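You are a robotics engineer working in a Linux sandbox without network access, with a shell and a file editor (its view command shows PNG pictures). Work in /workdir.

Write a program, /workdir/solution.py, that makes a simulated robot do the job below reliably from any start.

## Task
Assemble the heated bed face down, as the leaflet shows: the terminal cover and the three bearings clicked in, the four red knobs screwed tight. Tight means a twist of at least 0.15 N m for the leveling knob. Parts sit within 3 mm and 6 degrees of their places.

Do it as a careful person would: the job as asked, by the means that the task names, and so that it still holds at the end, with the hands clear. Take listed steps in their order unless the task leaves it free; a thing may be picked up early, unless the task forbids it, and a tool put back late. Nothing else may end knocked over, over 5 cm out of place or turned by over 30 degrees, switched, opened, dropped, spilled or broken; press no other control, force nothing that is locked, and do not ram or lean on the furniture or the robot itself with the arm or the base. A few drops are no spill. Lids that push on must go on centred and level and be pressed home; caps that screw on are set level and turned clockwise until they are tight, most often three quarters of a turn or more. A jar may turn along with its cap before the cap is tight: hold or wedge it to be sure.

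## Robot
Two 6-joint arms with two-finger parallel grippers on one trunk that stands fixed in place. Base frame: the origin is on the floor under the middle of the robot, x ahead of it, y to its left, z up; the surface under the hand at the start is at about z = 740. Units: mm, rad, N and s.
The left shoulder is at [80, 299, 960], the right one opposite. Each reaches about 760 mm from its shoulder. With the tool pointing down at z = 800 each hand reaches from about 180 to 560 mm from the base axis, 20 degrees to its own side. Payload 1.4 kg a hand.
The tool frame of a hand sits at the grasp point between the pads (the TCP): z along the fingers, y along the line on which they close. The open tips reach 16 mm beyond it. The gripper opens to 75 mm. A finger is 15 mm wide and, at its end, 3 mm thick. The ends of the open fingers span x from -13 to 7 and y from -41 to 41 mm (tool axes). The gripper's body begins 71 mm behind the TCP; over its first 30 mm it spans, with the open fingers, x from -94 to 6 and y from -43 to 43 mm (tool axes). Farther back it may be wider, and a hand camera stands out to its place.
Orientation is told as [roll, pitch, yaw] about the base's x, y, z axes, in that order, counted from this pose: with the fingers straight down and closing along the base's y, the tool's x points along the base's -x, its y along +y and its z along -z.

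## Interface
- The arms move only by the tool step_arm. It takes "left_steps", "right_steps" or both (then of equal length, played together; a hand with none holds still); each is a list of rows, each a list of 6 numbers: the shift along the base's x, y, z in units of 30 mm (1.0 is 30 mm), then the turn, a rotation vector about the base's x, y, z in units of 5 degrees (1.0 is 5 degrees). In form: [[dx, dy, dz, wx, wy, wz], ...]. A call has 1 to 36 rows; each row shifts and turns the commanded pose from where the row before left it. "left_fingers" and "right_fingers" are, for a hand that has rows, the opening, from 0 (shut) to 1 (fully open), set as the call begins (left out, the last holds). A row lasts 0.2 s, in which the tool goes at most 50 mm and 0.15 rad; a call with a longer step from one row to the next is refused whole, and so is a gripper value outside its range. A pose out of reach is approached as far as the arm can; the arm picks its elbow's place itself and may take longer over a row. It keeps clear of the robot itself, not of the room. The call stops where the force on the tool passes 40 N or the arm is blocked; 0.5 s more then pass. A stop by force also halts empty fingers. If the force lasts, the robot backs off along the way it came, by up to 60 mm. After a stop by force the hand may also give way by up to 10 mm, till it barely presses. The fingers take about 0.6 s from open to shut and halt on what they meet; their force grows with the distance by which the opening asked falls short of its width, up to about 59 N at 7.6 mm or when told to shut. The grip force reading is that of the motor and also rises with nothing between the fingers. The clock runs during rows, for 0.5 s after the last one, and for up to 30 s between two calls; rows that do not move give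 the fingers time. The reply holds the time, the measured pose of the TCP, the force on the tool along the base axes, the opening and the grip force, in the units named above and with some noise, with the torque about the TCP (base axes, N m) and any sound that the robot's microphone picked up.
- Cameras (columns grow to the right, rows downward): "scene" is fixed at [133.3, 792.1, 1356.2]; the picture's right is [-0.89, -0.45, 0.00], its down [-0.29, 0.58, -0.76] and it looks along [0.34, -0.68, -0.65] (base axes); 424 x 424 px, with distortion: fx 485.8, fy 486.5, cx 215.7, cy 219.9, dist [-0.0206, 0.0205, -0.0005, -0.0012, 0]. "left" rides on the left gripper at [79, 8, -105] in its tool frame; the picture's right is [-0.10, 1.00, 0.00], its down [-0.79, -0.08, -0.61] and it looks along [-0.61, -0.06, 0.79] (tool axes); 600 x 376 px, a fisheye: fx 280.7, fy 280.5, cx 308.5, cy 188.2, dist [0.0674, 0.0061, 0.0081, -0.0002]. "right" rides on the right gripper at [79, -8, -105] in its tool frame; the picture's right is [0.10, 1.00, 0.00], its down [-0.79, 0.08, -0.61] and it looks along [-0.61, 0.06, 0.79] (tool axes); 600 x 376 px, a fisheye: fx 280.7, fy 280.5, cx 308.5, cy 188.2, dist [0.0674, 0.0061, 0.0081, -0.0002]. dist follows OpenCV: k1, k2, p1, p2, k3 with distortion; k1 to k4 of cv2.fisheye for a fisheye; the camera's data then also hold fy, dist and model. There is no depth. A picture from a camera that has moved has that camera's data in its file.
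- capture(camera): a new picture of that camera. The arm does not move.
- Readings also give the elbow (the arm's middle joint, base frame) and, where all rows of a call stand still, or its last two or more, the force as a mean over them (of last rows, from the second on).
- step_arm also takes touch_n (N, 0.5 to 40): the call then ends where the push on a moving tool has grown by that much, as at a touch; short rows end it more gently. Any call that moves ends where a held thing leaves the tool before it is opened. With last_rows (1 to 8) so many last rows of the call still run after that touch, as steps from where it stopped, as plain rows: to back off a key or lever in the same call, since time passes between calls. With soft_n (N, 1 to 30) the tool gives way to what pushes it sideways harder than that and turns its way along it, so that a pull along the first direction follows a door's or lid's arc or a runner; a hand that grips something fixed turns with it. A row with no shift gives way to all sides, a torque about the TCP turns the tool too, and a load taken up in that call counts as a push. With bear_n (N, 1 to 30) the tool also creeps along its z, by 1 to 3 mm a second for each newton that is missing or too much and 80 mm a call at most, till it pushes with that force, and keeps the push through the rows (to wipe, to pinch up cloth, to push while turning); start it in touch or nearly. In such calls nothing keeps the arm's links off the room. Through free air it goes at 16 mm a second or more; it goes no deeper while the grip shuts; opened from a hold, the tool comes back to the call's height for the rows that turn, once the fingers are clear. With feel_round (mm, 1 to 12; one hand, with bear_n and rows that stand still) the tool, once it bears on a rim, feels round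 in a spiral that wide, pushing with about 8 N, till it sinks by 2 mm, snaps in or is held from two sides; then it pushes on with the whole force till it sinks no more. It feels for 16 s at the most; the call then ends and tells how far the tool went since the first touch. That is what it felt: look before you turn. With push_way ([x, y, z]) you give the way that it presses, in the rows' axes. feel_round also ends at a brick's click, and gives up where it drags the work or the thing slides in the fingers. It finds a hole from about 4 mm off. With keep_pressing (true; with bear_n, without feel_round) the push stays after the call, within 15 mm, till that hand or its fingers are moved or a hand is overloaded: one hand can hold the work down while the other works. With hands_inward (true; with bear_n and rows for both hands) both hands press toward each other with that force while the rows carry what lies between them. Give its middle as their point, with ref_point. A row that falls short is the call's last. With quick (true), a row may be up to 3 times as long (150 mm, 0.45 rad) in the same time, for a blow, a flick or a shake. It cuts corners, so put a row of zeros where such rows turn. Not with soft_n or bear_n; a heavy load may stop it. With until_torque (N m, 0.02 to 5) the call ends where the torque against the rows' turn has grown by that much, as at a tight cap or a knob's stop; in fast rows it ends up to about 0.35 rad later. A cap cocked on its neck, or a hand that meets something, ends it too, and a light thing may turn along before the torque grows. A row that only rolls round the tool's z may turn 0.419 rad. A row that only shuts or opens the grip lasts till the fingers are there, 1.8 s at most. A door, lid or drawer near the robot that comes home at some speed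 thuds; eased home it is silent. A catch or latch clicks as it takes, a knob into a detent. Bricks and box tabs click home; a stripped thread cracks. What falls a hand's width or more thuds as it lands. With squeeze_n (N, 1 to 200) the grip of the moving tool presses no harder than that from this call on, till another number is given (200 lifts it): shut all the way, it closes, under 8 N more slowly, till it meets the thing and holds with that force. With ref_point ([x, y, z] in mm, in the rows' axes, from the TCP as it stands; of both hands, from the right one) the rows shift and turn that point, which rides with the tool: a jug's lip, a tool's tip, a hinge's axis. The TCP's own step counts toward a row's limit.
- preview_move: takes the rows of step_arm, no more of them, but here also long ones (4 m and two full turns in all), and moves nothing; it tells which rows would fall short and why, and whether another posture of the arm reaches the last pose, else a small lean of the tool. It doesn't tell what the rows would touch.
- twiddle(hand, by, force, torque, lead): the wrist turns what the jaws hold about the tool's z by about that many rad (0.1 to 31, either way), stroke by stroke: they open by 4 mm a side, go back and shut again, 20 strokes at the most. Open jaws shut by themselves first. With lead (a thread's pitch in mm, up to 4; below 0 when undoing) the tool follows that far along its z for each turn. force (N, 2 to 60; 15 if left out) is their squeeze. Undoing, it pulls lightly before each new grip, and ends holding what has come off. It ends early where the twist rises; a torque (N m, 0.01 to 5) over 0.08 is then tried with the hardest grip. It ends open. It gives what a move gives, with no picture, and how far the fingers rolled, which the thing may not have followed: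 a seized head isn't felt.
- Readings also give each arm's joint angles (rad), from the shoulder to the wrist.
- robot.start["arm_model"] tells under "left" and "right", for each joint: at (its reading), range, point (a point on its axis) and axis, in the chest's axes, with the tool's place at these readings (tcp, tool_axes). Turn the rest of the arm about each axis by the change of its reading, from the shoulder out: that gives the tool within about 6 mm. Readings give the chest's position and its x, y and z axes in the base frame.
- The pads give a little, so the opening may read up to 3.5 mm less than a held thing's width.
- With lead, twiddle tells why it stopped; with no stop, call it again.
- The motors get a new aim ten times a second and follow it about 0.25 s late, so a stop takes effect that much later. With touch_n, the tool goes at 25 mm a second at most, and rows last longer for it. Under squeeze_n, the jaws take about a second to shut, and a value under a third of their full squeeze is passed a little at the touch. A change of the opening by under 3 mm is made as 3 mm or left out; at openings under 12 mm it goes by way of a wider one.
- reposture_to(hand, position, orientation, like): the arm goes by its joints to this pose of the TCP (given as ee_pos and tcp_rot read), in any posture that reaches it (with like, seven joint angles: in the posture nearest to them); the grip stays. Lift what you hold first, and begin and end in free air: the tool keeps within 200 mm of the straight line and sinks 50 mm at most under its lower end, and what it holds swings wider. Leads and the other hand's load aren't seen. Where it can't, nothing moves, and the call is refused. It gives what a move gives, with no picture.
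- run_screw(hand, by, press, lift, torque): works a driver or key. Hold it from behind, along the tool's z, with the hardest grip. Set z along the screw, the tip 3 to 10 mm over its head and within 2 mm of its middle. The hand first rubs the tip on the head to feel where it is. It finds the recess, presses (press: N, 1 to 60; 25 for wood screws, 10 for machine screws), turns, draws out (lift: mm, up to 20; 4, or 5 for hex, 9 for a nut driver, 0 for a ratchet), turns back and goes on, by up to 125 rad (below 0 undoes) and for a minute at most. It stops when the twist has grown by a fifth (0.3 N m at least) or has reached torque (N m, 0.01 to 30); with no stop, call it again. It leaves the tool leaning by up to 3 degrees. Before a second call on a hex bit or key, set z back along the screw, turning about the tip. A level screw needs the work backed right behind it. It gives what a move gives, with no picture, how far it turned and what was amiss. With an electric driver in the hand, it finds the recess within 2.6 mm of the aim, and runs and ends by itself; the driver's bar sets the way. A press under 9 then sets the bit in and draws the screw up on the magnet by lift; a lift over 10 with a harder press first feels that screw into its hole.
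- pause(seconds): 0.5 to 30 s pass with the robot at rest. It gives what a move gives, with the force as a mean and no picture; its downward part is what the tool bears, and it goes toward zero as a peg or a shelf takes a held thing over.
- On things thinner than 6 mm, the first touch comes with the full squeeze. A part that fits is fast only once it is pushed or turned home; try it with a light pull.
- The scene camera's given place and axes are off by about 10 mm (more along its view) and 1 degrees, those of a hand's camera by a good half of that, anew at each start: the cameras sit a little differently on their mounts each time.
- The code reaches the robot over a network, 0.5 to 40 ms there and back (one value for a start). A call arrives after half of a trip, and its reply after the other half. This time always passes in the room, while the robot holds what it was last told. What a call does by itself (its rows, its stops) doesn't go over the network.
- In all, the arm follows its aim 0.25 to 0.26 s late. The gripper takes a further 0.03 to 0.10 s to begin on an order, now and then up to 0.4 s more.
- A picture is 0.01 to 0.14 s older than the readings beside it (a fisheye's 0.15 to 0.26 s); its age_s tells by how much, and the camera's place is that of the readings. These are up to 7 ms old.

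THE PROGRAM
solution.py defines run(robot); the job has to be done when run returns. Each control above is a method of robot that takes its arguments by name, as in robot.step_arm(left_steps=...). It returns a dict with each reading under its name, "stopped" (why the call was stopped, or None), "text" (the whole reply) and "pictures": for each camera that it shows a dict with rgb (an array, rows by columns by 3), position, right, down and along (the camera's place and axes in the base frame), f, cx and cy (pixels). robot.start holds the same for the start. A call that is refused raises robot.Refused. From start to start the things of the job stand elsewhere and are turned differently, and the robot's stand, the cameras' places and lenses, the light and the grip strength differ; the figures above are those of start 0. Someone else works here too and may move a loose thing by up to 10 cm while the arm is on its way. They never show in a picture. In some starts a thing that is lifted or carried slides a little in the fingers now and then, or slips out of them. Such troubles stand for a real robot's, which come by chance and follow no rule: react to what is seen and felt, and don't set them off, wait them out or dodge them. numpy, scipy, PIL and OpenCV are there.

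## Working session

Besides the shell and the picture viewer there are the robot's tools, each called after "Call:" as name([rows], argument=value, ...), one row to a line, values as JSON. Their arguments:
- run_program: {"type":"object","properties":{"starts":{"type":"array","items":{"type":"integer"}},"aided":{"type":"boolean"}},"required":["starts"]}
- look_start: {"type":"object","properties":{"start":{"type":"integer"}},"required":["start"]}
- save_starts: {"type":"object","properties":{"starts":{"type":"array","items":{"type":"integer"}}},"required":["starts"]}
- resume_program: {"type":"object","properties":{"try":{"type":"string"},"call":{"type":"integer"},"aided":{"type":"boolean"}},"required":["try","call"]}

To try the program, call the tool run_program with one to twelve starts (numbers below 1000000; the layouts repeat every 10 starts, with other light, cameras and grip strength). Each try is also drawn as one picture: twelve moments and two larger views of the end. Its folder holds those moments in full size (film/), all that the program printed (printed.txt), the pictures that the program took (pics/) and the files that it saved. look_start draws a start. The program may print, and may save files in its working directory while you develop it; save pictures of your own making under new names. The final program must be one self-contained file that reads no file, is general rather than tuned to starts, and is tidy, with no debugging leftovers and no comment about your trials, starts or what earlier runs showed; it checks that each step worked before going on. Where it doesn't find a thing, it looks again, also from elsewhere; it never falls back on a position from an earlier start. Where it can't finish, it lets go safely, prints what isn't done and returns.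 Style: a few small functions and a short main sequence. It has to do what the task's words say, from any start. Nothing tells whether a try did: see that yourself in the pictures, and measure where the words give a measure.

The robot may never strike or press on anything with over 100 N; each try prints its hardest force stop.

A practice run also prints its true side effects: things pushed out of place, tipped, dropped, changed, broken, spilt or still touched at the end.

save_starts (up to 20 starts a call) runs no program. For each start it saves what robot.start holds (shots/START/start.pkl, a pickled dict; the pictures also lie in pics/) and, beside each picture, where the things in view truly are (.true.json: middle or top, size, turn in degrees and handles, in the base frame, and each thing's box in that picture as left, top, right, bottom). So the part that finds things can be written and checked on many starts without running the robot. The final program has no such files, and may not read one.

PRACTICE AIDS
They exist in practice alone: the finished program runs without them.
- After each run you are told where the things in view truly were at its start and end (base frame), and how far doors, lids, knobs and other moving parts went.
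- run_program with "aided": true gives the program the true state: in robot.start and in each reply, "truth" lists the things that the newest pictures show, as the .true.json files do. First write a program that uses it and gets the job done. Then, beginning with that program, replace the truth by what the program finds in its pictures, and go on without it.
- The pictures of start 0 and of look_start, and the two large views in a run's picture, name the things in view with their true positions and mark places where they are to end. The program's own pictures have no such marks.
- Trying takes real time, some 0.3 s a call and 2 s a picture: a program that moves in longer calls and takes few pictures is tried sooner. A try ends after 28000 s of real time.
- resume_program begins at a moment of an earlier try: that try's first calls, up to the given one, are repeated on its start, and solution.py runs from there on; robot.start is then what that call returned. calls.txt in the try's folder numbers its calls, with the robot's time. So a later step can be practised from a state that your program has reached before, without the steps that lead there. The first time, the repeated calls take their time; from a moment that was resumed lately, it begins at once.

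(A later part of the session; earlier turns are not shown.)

```bash
cd /workdir && ls runs | tail -15; grep -n "stroke\|twist\|== step" runs/058_start86/o.txt | cut -c1-170 | tail -80
```

```text
057_start74
057_start76
057_start84
058_start70
058_start71
058_start72
058_start75
058_start77
058_start78
058_start79
058_start81
058_start83
058_start86
058_start93
058_start94
3:108 == step 1 t 178 real 155
16:173 == step 2 t 288 real 230
39:228 == step 3 t 360 real 280
40:228 == step 4 t 360 real 280
132:414 == step 5 t 591 real 496
148:444 == step 6 t 638 real 541
201:605 == step 7 t 856 real 833
283:774 == step 8 t 1058 real 1105
286:787  stroke 0.00 [1.2 1.6 0.2] q5 -1.82 F[0, -1, 0] T0.06 w35.1/24 dq[1, 2, -3, 5, -10, -6]    | other [-0.  0. 12.]
288:794  stroke 0.58 [-0.8  0.4 -0.4] q5 -1.82 F[-5, 1, 0] T0.06 w34.6/17 dq[1, 0, -2, 1, 1, -6]    | other [-0.  0. 12.]
290:800  stroke 1.16 [-0.6  0.2 -0.6] q5 -1.82 F[-2, 0, 0] T0.05 w34.6/15 dq[2, 2, -3, 2, -1, -8]    | other [-0.  0. 12.]
292:806  stroke 1.74 [-0.2  0.1 -0.6] q5 -1.82 F[-1, -1, 0] T0.03 w34.3/15 dq[3, 1, -3, 4, -3, -10]    | other [ 0.  0. 11.]
294:813  stroke 2.33 [-3.4 -2.5 -1.2] q5 -1.82 F[-2, -1, -1] T0.01 w34.3/14 dq[4, 0, -1, -5, 11, -10]    | other [-1. -0. 11.]
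296:819  stroke 2.91 [-0.3  0.2 -1.5] q5 -1.82 F[-2, 0, -1] T0.08 w34.6/15 dq[2, 0, -3, 3, -3, -6]    | other [ 1.  1. 10.]
298:825  stroke 3.49 [ 0.   0.1 -1.9] q5 -1.83 F[-2, 0, 0] T0.05 w34.6/15 dq[3, 0, -2, 2, -5, -4]    | other [-0. -1. 12.]
300:831  stroke 4.07 [-0.3  0.1 -1.9] q5 -1.83 F[-1, 0, 0] T0.01 w34.6/15 dq[3, 2, -4, 2, -4, -3]    | other [ 0. -0. 11.]
302:837  stroke 4.65 [-0.2 -0.3 -2.2] q5 -1.83 F[0, 0, 0] T0.04 w34.3/15 dq[3, 1, -2, 2, -3, -5]    | other [ 0.  0. 11.]
304:843  stroke 5.23 [-0.5  0.  -2.4] q5 -1.82 F[-2, 1, 0] T0.08 w34.3/14 dq[3, 1, -2, 1, -3, -6]    | other [ 0.  0. 12.]
306:852  stroke 5.82 [ 1.7 -2.3 -1.6] q5 0.36 F[1, 1, 0] T0.0 w34.6/15 dq[0, 0, 0, 0, 1, 0]   stopped in row 14 (left hand): the torque grew by the amount asked; the comm
307:855    twist q5 0.26 F[-2, -1, 0] T0.37 w34.1/53 dq[1, 0, 0, 8, -3, -45]  
308:856    twist q5 0.13 F[-2, 0, 0] T0.42 w34.1/53 dq[1, 0, 0, 10, -4, -56]  
310:865  stroke 0.00 [ 1.   1.6 -2.5] q5 -1.82 F[0, 0, 1] T0.06 w34.3/18 dq[0, 2, -5, 7, -9, -6]    | other [ 0.  1. 11.]
312:877  stroke 0.58 [-0.8 -0.5 -3. ] q5 -1.83 F[-1, 0, 0] T0.0 w34.6/15 dq[2, -1, -2, 3, 4, -2]    | other [ 1.  1. 11.]
314:883  stroke 1.16 [-0.3  0.  -3.5] q5 -1.82 F[-1, -1, 0] T0.08 w34.6/14 dq[0, 0, -3, 5, 3, -8]    | other [ 0. -0. 11.]
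316:890  stroke 1.75 [-0.4 -0.1 -2. ] q5 -1.82 F[-1, 0, 1] T0.02 w34.6/15 dq[1, 0, -3, 5, 2, -6]    | other [ 0. -0. 11.]
318:896  stroke 2.33 [-0.5 -0.2 -2.3] q5 -1.83 F[-1, 0, 0] T0.09 w34.6/15 dq[0, 0, -1, 1, 5, -4]    | other [-0.  0. 10.]
320:902  stroke 2.91 [-0.5 -0.3 -2.4] q5 -1.82 F[-1, -1, 0] T0.08 w34.6/15 dq[0, 0, -1, 1, 6, -6]    | other [ 1. -0. 11.]
322:908  stroke 3.49 [-0.1  0.1 -2.6] q5 -1.82 F[-2, -1, 1] T0.07 w34.6/15 dq[-1, 0, -2, 3, 4, -6]    | other [-1. -0. 12.]
324:914  stroke 4.07 [-0.6 -0.2 -2.9] q5 -1.83 F[-1, 0, 0] T0.06 w34.6/15 dq[1, 0, 0, -1, 4, -4]    | other [ 0. -0. 11.]
326:920  stroke 4.65 [-0.1 -0.5 -3.1] q5 -1.83 F[-1, 0, 1] T0.07 w34.6/15 dq[2, 0, -1, 3, 1, -4]    | other [ 0.  0. 11.]
328:927  stroke 5.24 [-0.8 -0.4 -1.5] q5 -1.83 F[-1, -1, 1] T0.01 w34.3/15 dq[0, -1, 0, 0, 6, -3]    | other [-1.  0. 11.]
330:935  stroke 5.82 [ 0.1 -1.1 -1. ] q5 0.44 F[1, 0, 1] T-0.04 w34.3/15 dq[0, 0, -1, 2, 1, 0]   stopped in row 13 (left hand): the torque grew by the amount asked; the c
331:938    twist q5 0.34 F[0, -1, 0] T0.43 w34.1/54 dq[0, 0, 0, 1, -5, -44]  
332:939    twist q5 0.21 F[-1, -2, 0] T0.46 w33.8/54 dq[0, 0, 0, 2, -9, -55]  
333:950 == step 9 t 1550 real 2400
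336:964  stroke 0.00 [-1.2  2.6 -2.1] q5 -1.82 F[1, 1, -1] T0.06 w34.6/18 dq[0, 0, 0, 4, -14, -11]    | other [ 0. -0. 13.]
338:971  stroke 0.58 [-0.2  0.6 -2.2] q5 -1.82 F[0, -1, -1] T0.08 w34.6/14 dq[1, 0, 0, 3, -4, -13]    | other [ 0. -0. 11.]
340:977  stroke 1.16 [ 0.  -0.1 -1.7] q5 -1.82 F[0, -2, 0] T0.07 w34.6/16 dq[2, 0, 1, 0, 0, -11]    | other [ 0.  0. 12.]
342:983  stroke 1.74 [ 0.2 -0.3 -1.7] q5 -1.82 F[-3, -1, 0] T0.1 w34.6/14 dq[0, 0, 0, 1, 5, -7]    | other [ 1. -0. 11.]
344:989  stroke 2.32 [ 0.3 -0.1 -1.8] q5 -1.82 F[-1, -1, 1] T0.06 w34.6/15 dq[0, 0, -1, 2, 4, -6]    | other [ 2. -1. 10.]
346:995  stroke 2.90 [ 0.6 -0.5 -1.4] q5 -1.82 F[0, 2, 1] T0.07 w34.3/14 dq[1, 0, 2, -1, 5, -6]    | other [ 1.  0. 12.]
348:1001  stroke 3.49 [ 0.   0.2 -1. ] q5 -1.82 F[1, 0, 0] T0.05 w34.3/15 dq[0, 0, 0, 1, 2, -8]    | other [-0.  0. 12.]
350:1007  stroke 4.07 [ 0.   0.1 -0.3] q5 -1.82 F[0, 0, 0] T0.08 w34.3/14 dq[-1, 2, 0, 0, 5, -7]    | other [ 1. -0. 12.]
352:1013  stroke 4.65 [-0.1  0.3 -0. ] q5 -1.82 F[-2, -2, 0] T0.01 w34.3/14 dq[-1, 0, 1, -1, 3, -8]    | other [ 1. -1. 11.]
354:1019  stroke 5.23 [0.2 0.1 0.3] q5 -1.82 F[1, 0, 1] T0.04 w34.3/14 dq[0, 1, 0, 0, 3, -8]    | other [ 1. -0. 12.]
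356:1029  stroke 5.81 [ 2.   1.1 -0.5] q5 0.35 F[0, -1, -1] T-0.02 w34.3/15 dq[0, 0, -1, 0, 0, 0]   stopped in row 14 (right hand): the torque grew by the amount asked; t
357:1032    twist q5 0.26 F[1, 0, 0] T0.37 w33.8/53 dq[3, 0, 0, 8, -17, -52]  
358:1033    twist q5 0.13 F[3, 0, 0] T0.45 w33.8/53 dq[2, 0, 0, 9, -24, -55]  
360:1043  stroke 0.00 [-0.6  1.5 -1.6] q5 -1.82 F[-1, -1, 1] T0.09 w35.1/25 dq[-1, 0, 0, 3, -5, -10]    | other [ 1. -2.  8.]
362:1049  stroke 0.58 [ 0.2  0.8 -2.4] q5 -1.82 F[-1, 0, 0] T0.06 w34.6/18 dq[0, -1, 0, 6, -5, -13]    | other [ 1. -1.  9.]
364:1056  stroke 1.16 [-0.2 -0.1 -3.1] q5 -1.82 F[-5, -4, 0] T0.05 w34.8/16 dq[0, -3, 2, 0, -1, -10]    | other [ 2. -1.  8.]
366:1064  stroke 1.74 [-0.   0.3 -3. ] q5 -1.82 F[-1, -2, 0] T0.08 w34.8/16 dq[0, -2, 2, 2, -1, -13]    | other [ 2. -1.  8.]
368:1072  stroke 2.32 [-0.5  1.6 -4.3] q5 -1.46 F[2, 2, 0] T-0.08 w34.6/20 dq[0, 0, 0, 0, 0, 0]   stopped in row 30 (right hand): the torque grew by the amount asked; the
369:1075    twist q5 -1.50 F[2, -1, 1] T0.81 w34.3/52 dq[0, 0, 0, 16, -11, -95]  
370:1076    twist q5 -1.58 F[2, -2, 1] T1.52 w34.3/53 dq[-1, 1, -2, 19, -7, -155]  
371:1087 == step 10 t 1928 real 3366
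```

```bash
cd /workdir && cat p1_base.py
```

```text
"""Assemble the heated bed face down, in the order of the leaflet.

Each arm is first calibrated against the bed with its hand camera. Every part is
then found by colour, measured by fitting its outline, and set by eye and feel.
Frames are 4x4 matrices in the base frame; lengths are in mm, angles in rad.
"""
import contextlib
import copy
import functools
import itertools
from collections import namedtuple

import cv2
import numpy as np
from scipy.optimize import least_squares
from scipy.spatial import ConvexHull
from scipy.spatial.transform import Rotation

TABLE = 740.0
DEG = np.pi / 180


class Trouble(Exception):
    """A step did not work."""


# ---------------------------------------------------------------- frames

def frame(at=(0, 0, 0), turn=(0, 0, 0)):
    m = np.eye(4)
    m[:3, :3], m[:3, 3] = cv2.Rodrigues(np.array(turn, float))[0], at
    return m


def spin(axis, angle):
    return frame(turn=np.eye(3)[axis] * angle)


def lifted(m, height):
    return frame((0, 0, height)) @ m


def apply(m, points):
    return np.asarray(points, float) @ m[:3, :3].T + m[:3, 3]


def gap(a, b):
    """Shift and turn, in base axes, that lead from frame a to frame b."""
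    return np.r_[b[:3, 3] - a[:3, 3], Rotation.from_matrix(b[:3, :3] @ a[:3, :3].T).as_rotvec()]


def moved(m, step):
    return frame(m[:3, 3] + step[:3], step[3:]) @ frame(-m[:3, 3]) @ m


def level(x, y, yaw=0.0):
    """A frame on the table."""
    return frame((x, y, TABLE), (0, 0, yaw))


def heading(m):
    return np.arctan2(m[1, 0], m[0, 0])


def upright(m):
    """The frame on the table below this one."""
    return level(*m[:2, 3], heading(m))


inv, norm = np.linalg.inv, np.linalg.norm
DOWN = spin(1, np.pi)


# ---------------------------------------------------------------- kinematics

LINKS = [(2, (0, 0, 0), 0), (1, (20, 0, 0), 0), (1, (0, 0, 264), -np.pi / 2),
         (1, (245, 0, 60), -np.pi / 2), (0, (0, 0, -74), 0), (2, (0, 0, 0), 0)]
FLANGE = frame((-44, 0, -166.3)) @ DOWN
LOWEST = np.array([-2.3, -1.4, 0.56, -1.41, -1.41, -1.94])
HIGHEST = np.array([2.3, 1.9, 2.9, 1.41, 1.41, 1.94])
FRICTION = np.array([6, 21, 15, 13, 11, 11]) * 1e-3      # lag of a moving joint
WRIST_LAG = np.array([0, 0, 0, 0.8, 0.6, 0.6])           # in rows
BREAKAWAY = np.array([11, 26, 20, 17, 14, 12]) * 1e-3    # a pulse moves a joint from here on,
RESPONSE = np.array([0.8, 1.3, 1.3, 0.9, 0.85, 0.85])   # by this share of the rest,
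JERK = np.array([2.5, 4.5, 5, 2.5, 1.5, 1.5]) * 1e-3     # with this scatter
BACKLASH = np.array([1.1, 0, 0, 0.3, 0.3, 0.3]) * 1e-3
SAG = 1 + np.array([0, 7, 4, 1.5, -6.5, 0]) * 1e-3      # true angle for each radian read
LEAN = np.array([0, -0.0143])                          # of the trunk, about x and y


def chain(base, joints):
    """Frames of the six joints and of the tool."""
    frames = [frame(base)]
    for (axis, offset, zero), angle in zip(LINKS, joints):
        frames.append(frames[-1] @ frame(offset, np.eye(3)[axis] * (angle + zero)))
    return frames[1:] + [frames[-1] @ FLANGE]


def jacobian(base, joints, point):
    frames = chain(base, joints)
    axes = np.array([m[:3, link[0]] for m, link in zip(frames, LINKS)])
    return np.vstack([np.cross(axes, [point - m[:3, 3] for m in frames[:6]]).T, axes.T])


def inverse(tools):
    """Joint angles for tool frames; the elbow stays straight where it is too far."""
    x, y, above, _ = np.moveaxis(tools @ inv(FLANGE), (-2, -1), (0, 1))
    swing = np.arctan2(y[3], x[3])
    ahead, aside = x * np.cos(swing) + y * np.sin(swing), y * np.cos(swing) - x * np.sin(swing)
    pitch, lean, roll = np.arctan2(ahead[2], above[2]), -np.arcsin(aside[2]), np.arctan2(aside[0], aside[1])
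    out, up = ahead[3] - 20 + 74 * np.sin(pitch), above[3] + 74 * np.cos(pitch)
    upper, fore = 264, np.hypot(245, 60)
    bend = np.arccos(np.clip((out ** 2 + up ** 2 - upper ** 2 - fore ** 2) / (2 * upper * fore), -1, 1))
    shoulder = np.arctan2(out, up) - np.arctan2(fore * np.sin(bend), upper + fore * np.cos(bend))
    elbow = bend + np.arctan2(60, 245)
    return np.stack([swing, shoulder, elbow, pitch + np.pi - shoulder - elbow, lean, roll], -1)


# ---------------------------------------------------------------- the arm

class Arm:
    """One arm, steered joint by joint so that friction can be allowed for."""

    def __init__(self, robot, name):
        self.robot, self.name, self.side = robot, name, 1 if name == "left" else -1
        self.base = np.array([60, 300.0 * self.side, 960])
        picture = robot.start["pictures"][name]
        axes = np.array([picture["right"], picture["down"], picture["along"]]).T
        given = frame(picture["position"], Rotation.from_matrix(axes).as_rotvec())
        self.mount = inv(self.read_tool(robot.start)) @ given
        self.errors = np.zeros(17)            # joint zeros, base shift and lean, camera shift and turn
        self.joints = self.aim = self.read_joints(robot.start)
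        self.way, self.breakaway = np.zeros(6), np.array([BREAKAWAY, BREAKAWAY])
        self.balance, self.snaps, self.load, self.other = np.float32(1), 0, None, None
        self.take(robot.start)

    def read_tool(self, reply):
        turn = Rotation.from_euler("xyz", reply[self.name + "_tcp_rot"]).as_rotvec()
        return frame(reply[self.name + "_ee_pos"], turn) @ DOWN

    def read_joints(self, reply):
        q, tool = reply[self.name + "_joint angles"], self.read_tool(reply)
        joints = np.array([-self.side * q[0], q[1], q[3], q[4], self.side * (q[5] - np.pi / 2), self.side * q[6]])
        scale = np.array([4, 4, 4, 1500, 1500, 1500])
        jac = scale[:, None] * jacobian(self.base, joints, tool[:3, 3])
        miss = scale * gap(chain(self.base, joints)[-1], tool)
        return joints + np.linalg.solve(jac.T @ jac + np.eye(6) * 1500 ** 2, jac.T @ miss)

    def take(self, reply):
        joints = self.read_joints(reply)
        self.went, self.joints, self.reply = joints - self.joints, joints, reply
        self.way = np.clip(self.way + self.went / 0.004, -1, 1)
        self.width = reply[self.name + "_width"]
        self.snaps += "snap" in str(reply.get("heard"))
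        return reply

    def stand(self, errors):
        return frame(self.base + errors[6:9], (*LEAN + errors[9:11], 0))

    def tool(self, joints=None, way=None, errors=None):
        """Where the tool truly is at these readings."""
        joints = self.joints if joints is None else joints
        way = self.way if way is None else way
        errors = self.errors if errors is None else errors
        return self.stand(errors) @ chain((0, 0, 0), joints * SAG + errors[:6] - BACKLASH * way)[-1]

    def held(self):
        """Where the part in hand is."""
        return self.tool() @ self.load.hold

    def eye(self, errors=None):
        """The camera in the tool frame."""
        errors = self.errors if errors is None else errors
        return self.mount @ frame(errors[11:14], errors[14:])

    def solve(self, tool):
        return (inverse(inv(self.stand(self.errors)) @ tool) - self.errors[:6]) / SAG

    def strain(self, tools):
        """How awkward tool frames are for the arm; infinite out of reach or too near the trunk."""
        joints, ahead = self.solve(tools), tools[..., 0, :] @ np.array([(40, 0, -166, 1), (-44, 0, -70, 1)]).T
        within = ((joints > LOWEST) & (joints < HIGHEST)).all(-1) & (ahead > (222, 262)).all(-1)
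        elbow, lean, roll = np.maximum(1.2 - joints[..., 2], 0), joints[..., 4], joints[..., 5]
        return np.where(within, (elbow / 0.35) ** 2 + (lean / 0.7) ** 2 + (roll / 1.6) ** 4, np.inf)

    def azimuth(self, point):
        return np.arctan2(point[1] - self.base[1], point[0] - self.base[0])

    def play(self, aims, opening=None, **options):
        """Send the motors through these joint angles, a row or more each; returns why they stopped, if they did."""
        rows = []
        for aim in aims:
            for count in itertools.count(1):
                tools = np.array([chain(self.base, joints)[-1] for joints in np.linspace(self.aim, aim, count + 1)])
                tools[:, :3, 3] = tools[:, :3, 3].round(1)      # the robot keeps its command in tenths of a mm
                steps = np.array([gap(*pair) for pair in zip(tools, tools[1:])])
                if max(norm(steps[:, :3], axis=1).max() / 48, norm(steps[:, 3:], axis=1).max() / 0.145,
                       abs(aim - self.aim).max() / count / 0.25) < 1:
                    break
            rows += (steps / np.repeat([30, 5 * DEG], 3)).tolist()
            self.aim = aim
        if opening is not None:
            options[self.name + "_fingers"] = float(np.clip(opening / 75, 0, 1))
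        before = self.joints
        for first in range(0, len(rows), 36):
            reply = self.take(self.robot.step_arm(**{self.name + "_steps": rows[first:first + 36]}, **options))
            if any("out of reach" in key for key in reply):
                self.rest()
                raise Trouble("the %s arm fell short of a pose" % self.name)
            if reply["stopped"]:
                self.rest()
                break
        self.went = self.joints - before
        return reply["stopped"]

    def rest(self):
        """Tell the motors of both arms to stay where they are."""
        reply = self.reply
        for arm in (self.other, self):
            arm.take(reply)
            arm.aim = arm.joints
            with contextlib.suppress(self.robot.Refused):
                reply = arm.take(self.robot.reposture_to(hand=arm.name, position=reply[arm.name + "_ee_pos"],
                                                         orientation=reply[arm.name + "_tcp_rot"]))

    def grip(self, opening, squeeze=200):
        """Set the fingers and wait till they are there."""
        self.play([self.aim] * 5, opening, squeeze_n=squeeze)

    def relax(self):
        """Stop pressing."""
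        self.play(np.linspace(self.aim, self.joints, 4)[1:])

    def follow(self, path, opening=None, **options):
        """Go through these joint angles, leading each joint by its friction and lag."""
        path = np.array([self.joints, *path, path[-1], path[-1]])
        ahead = np.diff(path, axis=0)
        going = abs(path - path[0]).max(0) > 0.002
        way, aims = np.zeros(6), []
        for k in range(len(ahead) - 1):
            way = np.where(going & (abs(ahead[k]) > 1e-4), np.sign(ahead[k]), way)
            aims.append(path[k + 1] + FRICTION * way + WRIST_LAG * ahead[k + 1])
        return self.play(aims + [aims[-1], path[-1]], opening, **options)

    def nudge(self, step):
        """Shift joints a little by a short pulse, and learn from the outcome how hard they stick."""
        way = (step > 0).astype(int), np.arange(6)
        pulse = self.joints + np.sign(step) * self.breakaway[way] + step / RESPONSE
        self.play([pulse, pulse, self.joints + step])
        short = np.sign(step) * (step - self.went)
        self.breakaway[way] += np.where(short > 0.7 * abs(step), 0.002, np.clip(0.25 * short, -0.002, 0.002))
        self.breakaway = np.clip(self.breakaway, 0.6 * BREAKAWAY, 1.4 * BREAKAWAY)

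    def go(self, path, opening=None):
        stopped = self.follow(path, opening)
        if stopped:
            raise Trouble(stopped)

    def line(self, tool, pace=15, opening=None):
        """Go straight to a tool frame, by about pace mm a row."""
        here = self.tool(way=0)
        step = gap(here, tool)
        count = int(max(norm(step[:3]), norm(step[3:]) * 300) / pace) + 1
        self.go([self.solve(moved(here, step * k / count)) for k in range(1, count + 1)], opening)

    def travel(self, tool, opening=None, height=85):
        """Go to a tool frame by the joints, with the grasp point at least this far over the table."""
        here = self.tool(way=0)
        up, over = (lifted(m, max(TABLE + height - m[2, 3], 0)) for m in (here, tool))
        path = []
        for start, end, pace in ((here, up, 0.06), (up, over, 0.1), (over, tool, 0.06)):
            start, end = self.solve(start), self.solve(end)
            for joints in np.linspace(start, end, int(abs(end - start).max() / pace) + 2)[1:]:
                sag = min(self.tool(start)[2, 3], self.tool(end)[2, 3]) - self.tool(joints)[2, 3]
                path.append(self.solve(lifted(self.tool(joints, 0), sag)) if sag > 2 else joints)
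        self.go(path, opening)

    def settle(self, tool, point=(0, 0, 0), within=0.5, lever=50, rise=1.0):
        """Creep to a tool frame, judged at a point of the tool, with as few joints as will do."""
        weight, goal = np.array([1, 1, rise, lever, lever, lever]), tool @ frame(point)
        for _ in range(12):
            here = self.tool() @ frame(point)
            miss = weight * gap(here, goal)
            if norm(miss) < within:
                break
            jac = weight[:, None] * jacobian(self.base, self.joints, here[:3, 3])
            step = fewest_joints(jac, miss)
            if not step.any():
                break
            self.nudge(step + 0.5 * np.sign(step) * BACKLASH * (1 - np.sign(step) * self.way))
        return norm(weight * gap(self.tool() @ frame(point), goal))


def fewest_joints(jac, miss):
    """The joint step that leaves the least miss, given that each joint moved adds its scatter."""
    best, least = np.zeros(6), miss @ miss
    for use in map(np.array, itertools.product((False, True), repeat=6)):
        part = jac[:, use]
        step = np.linalg.solve(part.T @ part + np.eye(use.sum()) * 200, part.T @ miss)
        cost = norm(part @ step - miss) ** 2 + 0.4 * norm(part * JERK[use]) ** 2
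        if cost < least:
            best, least = np.zeros(6), cost
            best[use] = step
    return best
```

```bash
cd /workdir && ls runs/058_start86 runs/058_start86/film; sed -n 358,372p runs/058_start86/o.txt | cut -c1-260; grep -n "^10[67][0-9]" runs/058_start86/calls.txt | cut -c1-200 | tail -22
```

```text
runs/058_start86:
calls.txt
film
film.png
log.pkl
o
o.txt
pics
printed.txt
solution.py
step1.pkl
step10.pkl
step2.pkl
step3.pkl
step4.pkl
step5.pkl
step6.pkl
step7.pkl
step8.pkl
step9.pkl

runs/058_start86/film:
00_0s.png
01_54s.png
02_104s.png
03_188s.png
04_299s.png
05_459s.png
06_672s.png
07_827s.png
08_1021s.png
09_1335s.png
10_1643s.png
11_1933s.png
1033    twist q5 0.13 F[3, 0, 0] T0.45 w33.8/53 dq[2, 0, 0, 9, -24, -55]  
1038  locate knob [-1.3,-1.3,0.4,0.,0.,1.4] 0.89 w53.8 T[504, -25, 776] y47 t0
1043  stroke 0.00 [-0.6  1.5 -1.6] q5 -1.82 F[-1, -1, 1] T0.09 w35.1/25 dq[-1, 0, 0, 3, -5, -10]    | other [ 1. -2.  8.]
1047  locate knob [-1.,0.7,0.8,0.,0.,6.9] 0.90 w46.3 T[504, -24, 775] y-158 t0
1049  stroke 0.58 [ 0.2  0.8 -2.4] q5 -1.82 F[-1, 0, 0] T0.06 w34.6/18 dq[0, -1, 0, 6, -5, -13]    | other [ 1. -1.  9.]
1053  locate knob [0.6,-0.7,0.9,0.,0.,12.9] 0.95 w45.8 T[504, -24, 775] y-1 t0
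1056  stroke 1.16 [-0.2 -0.1 -3.1] q5 -1.82 F[-5, -4, 0] T0.05 w34.8/16 dq[0, -3, 2, 0, -1, -10]    | other [ 2. -1.  8.]
1060  locate knob [-1.,0.6,0.9,0.,0.,-15.2] 0.91 w45.8 T[504, -24, 774] y150 t0
1064  stroke 1.74 [-0.   0.3 -3. ] q5 -1.82 F[-1, -2, 0] T0.08 w34.8/16 dq[0, -2, 2, 2, -1, -13]    | other [ 2. -1.  8.]
1068  locate knob [-0.4,-0.,0.8,0.,0.,14.] 0.90 w45.8 T[503, -24, 774] y-60 t0
1072  stroke 2.32 [-0.5  1.6 -4.3] q5 -1.46 F[2, 2, 0] T-0.08 w34.6/20 dq[0, 0, 0, 0, 0, 0]   stopped in row 30 (right hand): the torque grew by the amount asked; the commanded pose is now the measured one | other [-0.  0.  1.]
1075    twist q5 -1.50 F[2, -1, 1] T0.81 w34.3/52 dq[0, 0, 0, 16, -11, -95]  
1076    twist q5 -1.58 F[2, -2, 1] T1.52 w34.3/53 dq[-1, 1, -2, 19, -7, -155]  
1087 == step 10 t 1928 real 3366
DONE
1060:1060 1865.0 s capture
1061:1061 1866.2 s step_arm
1062:1062 1867.3 s step_arm
1063:1063 1869.2 s step_arm
1064:1064 1877.4 s step_arm
1065:1065 1878.6 s step_arm
1066:1066 1880.3 s step_arm
1067:1067 1887.7 s step_arm
1068:1068 1887.7 s capture
1069:1069 1888.9 s step_arm
1070:1070 1890.9 s step_arm
1071:1071 1897.8 s step_arm
1072:1072 1898.5 s reposture_to
1073:1073 1899.8 s step_arm
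1074:1074 1901.5 s step_arm
1075:1075 1902.7 s step_arm
1076:1076 1903.8 s step_arm
1077:1077 1905.0 s step_arm
1078:1078 1906.7 s step_arm
1079:1079 1908.7 s step_arm
```

```bash
cd /workdir && cat p5_bench.py p6_plan.py
```

```text
# ---------------------------------------------------------------- the bench

# seats: where the parts go, on the bed. symmetry: in how many turns a part fits. widths: across its y and x.
# grip: where the pads go. entry: how far over its seat it first meets the bed. play: how far off it may be.
Kind = namedtuple("Kind", "seats symmetry widths grip entry play")
KINDS = {"cover": Kind([(*TERMINAL, BED_TOP)], 2, (21.6, 31.6), (0, 0, 9), 10, 0.6),
         "spacer": Kind([(*at, BED_TOP) for at in SCREWS], 24, (16, 16), (0, 0, 10), 42, 1.0),
         "carriage": Kind([(0, 0, 22)], 1, (13.7, 34), (0, 0, 17), 24, 0.7),
         "bearing": Kind([(*at, 27) for at in HOLDERS], 2, (15, 45), (0, 0, 8.5), 6.7, 1.4),
         "knob": Kind([(*at, 29) for at in SCREWS], 24, (35, 35), (0, 0, 9), 17, 0.5),
         "bed": Kind([], 1, (14, 24), (*TERMINAL, 10.5), 0, 0)}


def holders_outline(eye):
    """The lime parts of the carriage as it sits on the bed."""
    return [(cluster([box + KINDS["carriage"].seats[0] for box in LIME], eye), "lime")]


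def seek(view, outline, guess, doubt, yaws=(0,), turn=0.1):
    """Fit an outline at its height, about doubt from a guess; from several sides, unless it fits well at once."""
    fits = []
    for shift in 0.8 * doubt * np.array([(0, 0, 0), (1, 0, 0), (-1, 0, 0), (0, 1, 0), (0, -1, 0)]):
        fits.append(best_fit(view, outline, guess @ frame(shift), yaws, (doubt, doubt, 0.6, 0.003, 0.003, turn), doubt + 2))
        if fits[-1][1] > 0.75 or doubt < 4:
            break
    return max(fits, key=lambda found: found[1])


def measure(view, kind, guess, doubt, least=0.4):
    """Where a thing stands; None if it isn't there."""
    place, share = seek(view, OUTLINES[kind], guess, doubt, (-10, 0, 10) if kind == "knob" else (0,))
    dev("locate", view, kind, guess, place, share)  # DEV
    return place if share > least else None


def locate(view, kind, guess, doubt):
    place = measure(view, kind, guess, doubt)
    if place is None:
        raise Trouble("the %s is not where it should be" % kind)
    return place


class Bench:
    """The two arms, and what is known of where things lie."""

    def __init__(self, robot):
        self.arms = [Arm(robot, name) for name in ("left", "right")]
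        self.arms[0].other, self.arms[1].other = self.arms[::-1]
        self.bed, self.loose, self.mounted = None, [], []
        self.turns, self.tight, self.whim = dict.fromkeys(KINDS["knob"].seats, 0), [], 0
        self.table = self.clutter = np.zeros(GRID.shape[:2], bool)

    def make_room(self, worker=None):
        """Take all arms but this one out of the way."""
        for arm in self.arms:
            park = frame((270, 420 * arm.side, 930)) @ DOWN
            if arm is not worker and norm(gap(arm.tool(), park)[:3]) > 30:
                arm.travel(park)

    def snaps(self):
        return sum(arm.snaps for arm in self.arms)

    def things(self):
        return [("bed", self.bed)] + [(kind, self.bed @ seat) for kind, seat in self.mounted] + self.loose

    def heights(self, without):
        """How high things stand over each cell of the table, leaving out a loose part, or the bed and all on it."""
        things = self.loose if without is self.bed else [thing for thing in self.things() if thing[1] is not without]
        return np.maximum(relief(things), 16 * self.clutter)

    def missing(self, kind):
        return len(KINDS[kind].seats) - sum(other == kind for other, _ in self.mounted)

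    def look_round(self, roll):
        """Take pictures of the whole table, place the bed by them and mask it out."""
        views = []
        for arm in self.arms:
            self.make_room(arm)
            views += survey(arm, roll)
        beds = [found for view in views for found in sight_bed(view)]
        if beds:
            bed = upright(max(beds, key=lambda found: found[1])[0])
            self.bed = bed @ spin(2, np.round(heading(inv(bed) @ self.bed) / np.pi * 2) * np.pi / 2)
        self.loose = []
        for view, (kind, place) in itertools.product(views, self.things()):
            view.hide(place, SHAPES[kind])
        return views

    def take_stock(self):
        """Find the loose parts and whatever else stands about; while a part is unsure, look again from elsewhere."""
        views = []
        for roll in SURVEY_ROLLS:
            views += self.look_round(roll)
            parts = [(kind, *found) for kind in filter(self.missing, KINDS)
                     for found in gather(views, kind)[:self.missing(kind)]]
            if sum(weight > 1 for _, _, weight in parts) == sum(map(self.missing, KINDS)):
                break
        self.loose = [(kind, place) for kind, place, _ in parts]
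        dev("weights", [round(weight, 1) for _, _, weight in parts], roll)  # DEV
        self.table = self.table | spanned(np.vstack([corners_of(*thing) for thing in self.things()]))
        other = ~np.any([bare_wood(view) for view in views], axis=0) & (distance_from(relief(self.things()) > 0) > 20)
        other &= GRID[..., 0] > GRID[self.table][:, 0].min()
        self.clutter = cv2.morphologyEx(other.astype(np.uint8), cv2.MORPH_OPEN, np.ones((3, 3))) > 0
        dev("stock", self)  # DEV

    def look(self, arm, doubt=5):
        """Take a picture and place the bed by it, unless it is hidden; with a bearing in hand, by the holders."""
        view = View(arm)
        by_holders = arm.load is not None and arm.load.kind == "bearing"
        if arm.load is not None:
            check_load(view)
            view.hide(view.tool @ arm.load.hold, SHAPES[arm.load.kind])
        plain = copy.copy(view)
        for kind, seat in self.mounted:
            if kind == "bearing" or not by_holders:
                view.hide(self.bed @ seat, SHAPES[kind])
        outline = holders_outline if by_holders else bed_outline
        bed, share = seek(view, outline, upright(self.bed), doubt, turn=0.03)
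        dev("look", view, by_holders, self.bed, bed, share)  # DEV
        if share > (0.3 if by_holders else 0.4):
            self.bed = bed
        elif length_in_view(view, outline, self.bed) > 150:
            raise Trouble("the bed is not where it should be")
        return plain
# ---------------------------------------------------------------- choosing grips

PAD, TIP = np.array([-0.5, 0, 9]), np.array([3, 0, 14])      # where the fingers grip, and where they press
TURNS, TILTS = np.arange(24) * 15 * DEG, np.arange(-12, 47, 3.6) * DEG
FINGER_POINTS = np.array([(x, y, z) for z, outer, back in ((14, 3, -3), (4, 5, -11), (-6, 7, -13), (-16, 9, -16),
                                                           (-29, 15, -24), (-42, 22, -34), (-62, 24, -45))
                          for x in (back, 6) for y in (0, outer)], float)
CAMERA_POINTS = np.array([(85, 0, -113) + 25 * np.array([np.cos(a) * np.cos(b), np.sin(b), np.sin(a) * np.cos(b)])
                          for a in (0, 0.8, 1.6) for b in (-0.9, 0, 0.9)])
Move = namedtuple("Move", "cost arm kind place grip width goal")


def hand(point, yaw, tilt, at=PAD):
    """The tool with its pads at the point, the fingers pointing tilt from the vertical toward yaw."""
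    return frame(point) @ spin(2, yaw) @ spin(1, -tilt) @ DOWN @ frame(-at)


@functools.lru_cache(None)
def grips(kind):
    """Tool frames in a part's frame, by turn and tilt."""
    return np.array([[hand(np.add(KINDS[kind].grip, (0, 0, 2.5 * abs(np.sin(tilt)))), turn, tilt)
                      for tilt in TILTS] for turn in TURNS])


def fingers(opening):
    """Points on both fingers."""
    finger = FINGER_POINTS + (0, opening / 2, 0)
    return np.vstack([finger, finger * (1, -1, 1)])


def grip_width(kind, turn):
    return KINDS[kind].widths[turn // 6 % 2]


def askew(kind, every):
    """Infinite for the turns at which the fingers would not lie flat on the part."""
    return np.where((np.arange(24) % every == 0) | (KINDS[kind].symmetry == 24), 0, np.inf)[:, None]


def crowding(tools, points, heights):
    """A cost for points of the hand that come near things; infinite where they would touch."""
    points = np.swapaxes(tools[..., :3, :3] @ points.T + tools[..., :3, 3:], -1, -2)
    near, touch = ((points[..., 2] < TABLE + 1 + cv2.dilate(heights, np.ones((size, size)))[cells(points)]).any(-1)
                   for size in (5, 2))
    return np.where(touch, np.inf, 2.0 * near)


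def effort(arms, kind, places, heights):
    """How awkward each grip is at these places, by place, arm, turn and tilt."""
    tools = np.array(places)[:, None, None] @ grips(kind)
    cost = crowding(tools, CAMERA_POINTS, heights) + (TILTS / 0.7) ** 2
    return np.stack([cost + np.maximum(arm.strain(tools), arm.strain(lifted(tools, 80))) for arm in arms], 1)


def effort_to_take(arms, kind, place, heights):
    """As effort, with the room that the open fingers need."""
    cost = effort(arms, kind, [place], heights)[0] + askew(kind, 6)
    for turn, tools in enumerate(place @ grips(kind)):
        cost[:, turn] += crowding(tools, fingers(grip_width(kind, turn) + 16), heights)
    return cost


def cheapest(costs):
    return (costs.min(), *np.unravel_index(costs.argmin(), costs.shape))


def free_spots(bench, kind, taken):
    """Spots on the table with room for a part, each with a cost for each turn: infinite where it doesn't fit."""
    room, margin = distance_from(taken), 8 if kind == "carriage" else 28
    footprint = GRID[relief([(kind, level(500, 0))]) > 0][::2] - (500, 0, TABLE)
    footprints = np.array([apply(spin(2, turn), footprint) for turn in TURNS])
    for spot in GRID[::6, ::6][(bench.table & (room > margin) & (GRID[..., 0] < 600))[::6, ::6]]:
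        fits = room[cells(spot + footprints)].min(1) > margin
        if fits.any():
            yield spot, np.where(fits, 0, np.inf)[:, None, None, None]


def plan(bench, kind, place, seat, avoid=None):
    """The best first move toward a seat: straight there, or to a free spot for a better grip.

    With avoid (a mask of cells), the part is only to be moved clear of these.
    """
    heights, direct = bench.heights(place), avoid is None
    taking = effort_to_take(bench.arms, kind, place, heights) + bench.whim
    setting = effort(bench.arms, kind, [seat], heights * direct)[0] + ((TILTS - 0.22) / 0.22) ** 2
    period = 24 // KINDS[kind].symmetry
    setting = np.stack([np.roll(setting, -turn, 1) for turn in range(0, 24, period)])
    setting += askew(kind, 12) + np.where(TILTS < 0.47, 0, np.inf) if kind == "bearing" else askew(kind, 6)
    cost, variant, arm, turn, tilt = cheapest(taking + setting + (0 if direct else np.inf))
    best = (cost, arm, turn, tilt, seat @ spin(2, TURNS[variant * period]))
    for spot, misfit in free_spots(bench, kind, (heights > 0) | (not direct and avoid)) if cost > 5 else []:
        resting = effort(bench.arms, kind, [frame(spot)], heights)[0]
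        resting = np.stack([np.roll(resting, -turn, 1) for turn in range(24)]) + misfit
        onward = (resting + setting.min(0)).min((1, 2, 3), keepdims=True) + 3 + norm(spot - place[:3, 3]) / 300
        cost, yaw, arm, turn, tilt = cheapest(taking + resting + onward)
        best = min(best, (cost, arm, turn, tilt, level(*spot[:2], TURNS[yaw])), key=lambda option: option[0])
    cost, arm, turn, tilt, goal = best
    return Move(cost, bench.arms[arm], kind, place, grips(kind)[turn, tilt], grip_width(kind, turn), goal)


def shifts(bench, kind, place, heights):
    """The shifts over the table that would leave a part easiest to grip, each with its cost."""
    room, corners, options = distance_from(heights > 0), corners_of(kind, place), []
    for turn, length in itertools.product(TURNS[::2], (40, 80)):
        pull = (place @ spin(2, turn))[:3, 0] * length
        there = frame(pull) @ place
        if there[0, 3] > GRID[bench.table][:, 0].min() + 40:
            tight = max(16 - room[cells(np.linspace(corners + 0.4 * pull, corners + 1.3 * pull, 7))].min(), 0)
            far = max(min(norm(there[:2, 3] - arm.base[:2]) for arm in bench.arms), 560)
            options.append((min(effort_to_take(bench.arms, kind, there, heights).min(), 15) + far / 6 + tight, pull))
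    return sorted(options, key=lambda option: option[0])[:12]


def nipping(kind, place, tool):
    """A toll, a shift of the tool and an opening for nipping a part any way round; a long one by its near end."""
    corners, along = corners_of(kind, place) - place[:3, 3], place[:3, 0]
    width = np.ptp(corners[:, :2] @ tool[:2, 1]) / norm(tool[:2, 1])
    slope = abs(tool[2, 1]) * width / corners[:, 2].max()
    by_end = KINDS[kind].symmetry == 2 and abs(along @ tool[:3, 1]) < 0.3
    shift = -np.sign(along @ tool[:3, 2]) * along * (KINDS[kind].widths[1] / 2 - 8) * by_end
    return 8 * slope if slope < 0.6 and width < 60 else np.inf, shift, width + 14


def pushing(kind, place, tool, way):
    """As nipping, for a push with the closed fingers; where these lean over the part, only a bearing will roll."""
    corners, along = corners_of(kind, place) - place[:3, 3], abs(place[:3, 0] @ way) if kind == "bearing" else 1
    overhang = max(tool[:3, 2] @ way / tool[2, 2], 0)
    if along < 0.1:
        return 6 + 4 * overhang, -way * (15 + 4 * overhang), 0
    shift = way * ((corners @ way).min() - 8 - overhang * corners[:, 2].max())
    return 12 + 30 * overhang if along > 0.9 else np.inf, shift, 0


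def plan_rake(bench, kind, place):
    """The arm, the tool frame on the table, the opening and the pull that leave a part easiest to grip."""
    heights, best = bench.heights(place), (np.inf,)
    for (cost, pull), arm in itertools.product(shifts(bench, kind, place, heights), bench.arms):
        for veer, tilt, roll in itertools.product((0, -0.3, 0.3), np.arange(10, 64, 4) * DEG,
                                                  (0, -0.25, 0.25, -0.5, 0.5, -1.6, 1.6)):
            tool = hand(place[:3, 3], arm.azimuth(place[:3, 3]) + veer, tilt) @ spin(2, roll)
            toll, shift, opening = nipping(kind, place, tool) if abs(roll) < 1 else pushing(kind, place, tool, pull / norm(pull))
            toll += cost + (tilt / 0.6) ** 2
            if toll < best[0]:
                tool = frame(shift + (0, 0, TABLE + 1.5 - apply(tool, fingers(opening))[:, 2].min())) @ tool
                path = np.array([lifted(tool, 45)] + [frame(share * pull) @ tool for share in np.linspace(0, 1, 5)])
                toll += arm.strain(path).max() / 2
                if toll < best[0]:
                    toll += crowding(path, np.vstack([CAMERA_POINTS, fingers(opening)]), heights).max()
                    best = min(best, (toll, arm, tool, opening, pull), key=lambda option: option[0])
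    if not np.isfinite(best[0]):
        raise Trouble("the %s is out of reach" % kind)
    return best[1:]


def screw_reach(bed):
    """How far the farthest screw is from the nearer arm's first joint."""
    screws = apply(bed, KINDS["knob"].seats)
    return np.hypot(screws[:, 0] - 60, 300 - abs(screws[:, 1])).max()


def berth(bench):
    """A place for the bed at which each arm reaches the screws on its side, and the cells on the way there.

    The table has to bear the bed's middle, and also the terminal while the cover is still to be pressed on.
    """
    skew = (heading(bench.bed) + np.pi / 4) % (np.pi / 2) - np.pi / 4
    here = corners_of("bed", bench.bed)
    borne = [(*at, 0) for at in [*10 * CORNERS] + [TERMINAL] * bench.missing("cover")]
    beside, fixed, best = distance_from(spanned(here)) < 5, distance_from(bench.clutter), (np.inf,)
    parts = [(distance_from(relief([part]) > 0), 4 if part[0] == "carriage" else 0.4) for part in bench.loose]
    for x, y in itertools.product(range(390, 470, 6), range(-60, 61, 6)):
        goal = level(x, y, heading(bench.bed) - np.clip(skew, -0.4, 0.4))
        way = spanned(np.vstack([here, corners_of("bed", goal)])) & ~beside
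        cost = (max(screw_reach(goal) - 500, 0) / 5 + max(20 - fixed[way].min(initial=99), 0) + abs(y) / 40
                + norm(gap(bench.bed, goal)[:2]) / 80 + 30 * (~bench.table[cells(apply(goal, borne))]).sum()
                + sum(toll for distance, toll in parts if distance[way].min(initial=99) < 14))
        best = min(best, (cost, goal, way), key=lambda option: option[0])
    return best[1:]
```

```bash
cd /workdir && cat mo.py; ls runs/058_start86/pics | tail -8; cat devlog.py | head -120
```

```text
# mo.py cols x0 y0 x1 y1 scale run:call ... -> v/a.png  (crops of overlays; coordinates in camera pixels)
import sys,glob,numpy as np,cv2
from PIL import Image
cols=int(sys.argv[1]);x0,y0,x1,y1=map(int,sys.argv[2:6]);sc=float(sys.argv[6]);ims=[]
for a in sys.argv[7:]:
    r,c=a.split(':');r=r.replace('_','_start');f=sorted(glob.glob(f'runs/{r}/o/{int(c):04d}_*'))[-1]
    im=np.array(Image.open(f))[2*y0:2*y1,2*x0:2*x1];im=cv2.resize(im,None,fx=sc/2,fy=sc/2,interpolation=cv2.INTER_AREA)
    cv2.putText(im,a,(3,14),0,0.5,(255,255,0),1);ims.append(im)
h,w=ims[0].shape[:2];W=np.zeros((h*((len(ims)+cols-1)//cols),w*cols,3),np.uint8)
for k,i in enumerate(ims): W[k//cols*h:k//cols*h+h,k%cols*w:k%cols*w+w]=i
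Image.fromarray(W).save('v/a.png')
975_left.json
975_left.png
981_left.json
981_left.png
988_left.json
988_left.png
995_left.json
995_left.png
"""DEV hooks: logging, overlays, checkpoints"""
import pickle,time,os,json,numpy as np,cv2
import sol as S
from sol import *
import dbg
from dbg import overlay,NAMES
from PIL import Image
R=[None];BASE=[0];T0=time.time();ABORT=[99];NT=[0]
def call(): return BASE[0]+len(R[0].log)-1
def f6(g): return np.array2string((g*np.repeat([1,57.3],3)).round(1),separator=',').replace(' ','')
def pic(view,items,tag):
    im=overlay(view,items,sc=2,mask=True);os.makedirs('o',exist_ok=True);Image.fromarray(im).save('o/%04d_%s.jpg'%(call(),tag),quality=85)
def tr(kind,near=None):
    L=[t for t in (R[0].truth or []) if t['name']==NAMES[kind]]
    if not L: return ''
    t=min(L,key=lambda t:norm(np.array(t['centre'])-near));return 'T%s y%d t%d'%([int(x) for x in t['centre']],t['yaw'],t['tilt'])
def st(a):
    r=a.reply;n=a.name
    return 'F%s T%s w%.1f/%d dq%s %s %s'%(np.round(r.get(n+'_mean force',r[n+'_wrist_force'])).astype(int).tolist(),r[n+'_torque'][2],a.width,r[n+'_finger_force'],((a.aim-a.joints)*1000).round().astype(int).tolist(),r['stopped'] or '',r.get('heard') or '')
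def P(*a): print(call(),*a)
def dev(tag,*a):
    if tag=='locate':
        v,kind,g,p,s=a;P(' locate',kind,f6(gap(g,p)),'%.2f'%s,'w%.1f'%v.width,tr(kind,p[:3,3]+(0,0,7)));pic(v,[(OUTLINES[kind],p)],'loc_'+kind)
    elif tag=='stock':
        b=a[0];P('stock bed',b.bed[:2,3].round(),round(heading(b.bed)/DEG),' '.join('%s%s'%(k[:2],p[:2,3].round().astype(int).tolist()) for k,p in b.loose).replace(', ',','))
    elif tag=='look':
        v,h,b0,b,s=a;P('  look',f6(gap(upright(b0),b)),'%.2f'%s,length_in_view(v,holders_outline if h else bed_outline,b));l=v.arm.load
        pic(v,[(holders_outline if h else bed_outline,b)]+([(OUTLINES[l.kind],v.tool@l.hold)] if l else []),'look')
    elif tag=='load':
        v,e,f,s,sh=a;P('  load',f6(gap(e,f)),'%.2f shift %.1f w%.1f'%(s,sh,v.width))
    elif tag=='floor':
        v,f=a;P('  floor %.2f'%colour_mask(v.colours(f),'carriage').mean(),tr('bearing',v.on_plane(f[6],TABLE+34)))
    elif tag=='hold':
        v,c,f=a;P('  hold',(v.tool[:3,:3].T@gap(c,f)[:3]).round(1))
    elif tag=='rake':
        arm,t,p=a;P(' RAKE',arm.name,'tilt %.0f roll %.0f'%(np.arccos(-t[2,2])/DEG,arm.joints[5]/DEG),apply(arm.tool(),TIP).round(),p.round(),st(arm))
    elif tag=='move':
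        b,m=a;t=m.place@m.grip;P('MOVE',m.kind,m.arm.name,'cost %.1f tilt %.0f roll %.0f w%.0f'%(m.cost,np.arccos(-t[2,2])/DEG,m.arm.solve(t)[5]/DEG,m.width),m.place[:2,3].round(),'->',m.goal[:3,3].round(),'t %.0f real %.0f'%(m.arm.reply['t'],time.time()-T0))
    elif tag=='miss':
        m,w=a;P('  miss',(m[:3]+w*m[2])[:2].round(2),'h %.1f'%m[2],f6(m).split(',',3)[3])
    elif tag=='dab':
        arm,x,y,d=a;P(' DAB',x,y,'%.1f'%d,st(arm))
    elif tag=='seated':
        P(' seated',f6(a[1]),st(a[0]))
    elif tag=='placed':
        v,kind,g=a;p,s=fit(v,OUTLINES[kind],g,(2,2,.5,.003,.003,.03),4);P(' placed',f6(np.r_[(inv(g)@p)[:3,3],0,0,0]),'%.2f'%s,tr(kind,g[:3,3]));pic(v,[(OUTLINES[kind],p)],'placed')
    elif tag=='press':
        arm,f,t=a;P('  press',f,gap(t,arm.tool())[:3].round(1),st(arm))
    elif tag=='twist':
        P('   twist q5 %.2f'%a[0].joints[5],st(a[0]))
    elif tag=='stroke':
        b,arm,c,turns,stopped=a;o=b.arms[arm is b.arms[0]]
        P(' stroke %.2f'%turns,(apply(arm.tool(),PAD)-c).round(1),'q5 %.2f'%arm.joints[5],st(arm),stopped or '','| other',np.round(arm.reply[o.name+'_wrist_force']))
    elif tag=='trouble':
        NT[0]+=1;P('TROUBLE',a[1])
        if NT[0]>=ABORT[0]: raise SystemExit('abort')
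    else: P(tag,*a)
S.dev=dev
def save(bench,k):
    pickle.dump((bench,k,call()),open('step%d.pkl'%k,'wb'));P('== step',k,'t %.0f real %.0f'%(max(a.reply['t'] for a in bench.arms),time.time()-T0))
def begin(robot,path=None,abort=3):
    R[0]=robot;ABORT[0]=abort
    if path is None: return Bench(robot),0
    if not path.endswith('.pkl'):
        import glob
        for f in sorted(glob.glob('/workdir/runs/'+path+'*/step*.pkl')):
            b=pickle.load(open(f,'rb'))[0];r=max((a.reply for a in b.arms),key=lambda r:r['t'])
            if norm(np.subtract(r['left_ee_pos'],robot.start['left_ee_pos']))+norm(np.subtract(r['right_ee_pos'],robot.start['right_ee_pos']))<3 and abs(r['t']-robot.start['t'])<3: break
        else: raise SystemExit('no state')
        path=f.split('/runs/')[1];print('state',path)
    bench,k,BASE[0]=pickle.load(open('/workdir/runs/'+path,'rb'))
    for a in bench.arms: a.robot=robot
    return bench,k
def steps(bench,first,last=99):
    try:
        for k in range(first,min(last,len(STEPS))):
            STEPS[k][1](bench);save(bench,k+1)
        let_go(bench);print('DONE')
    finally: print('\n\n')
```

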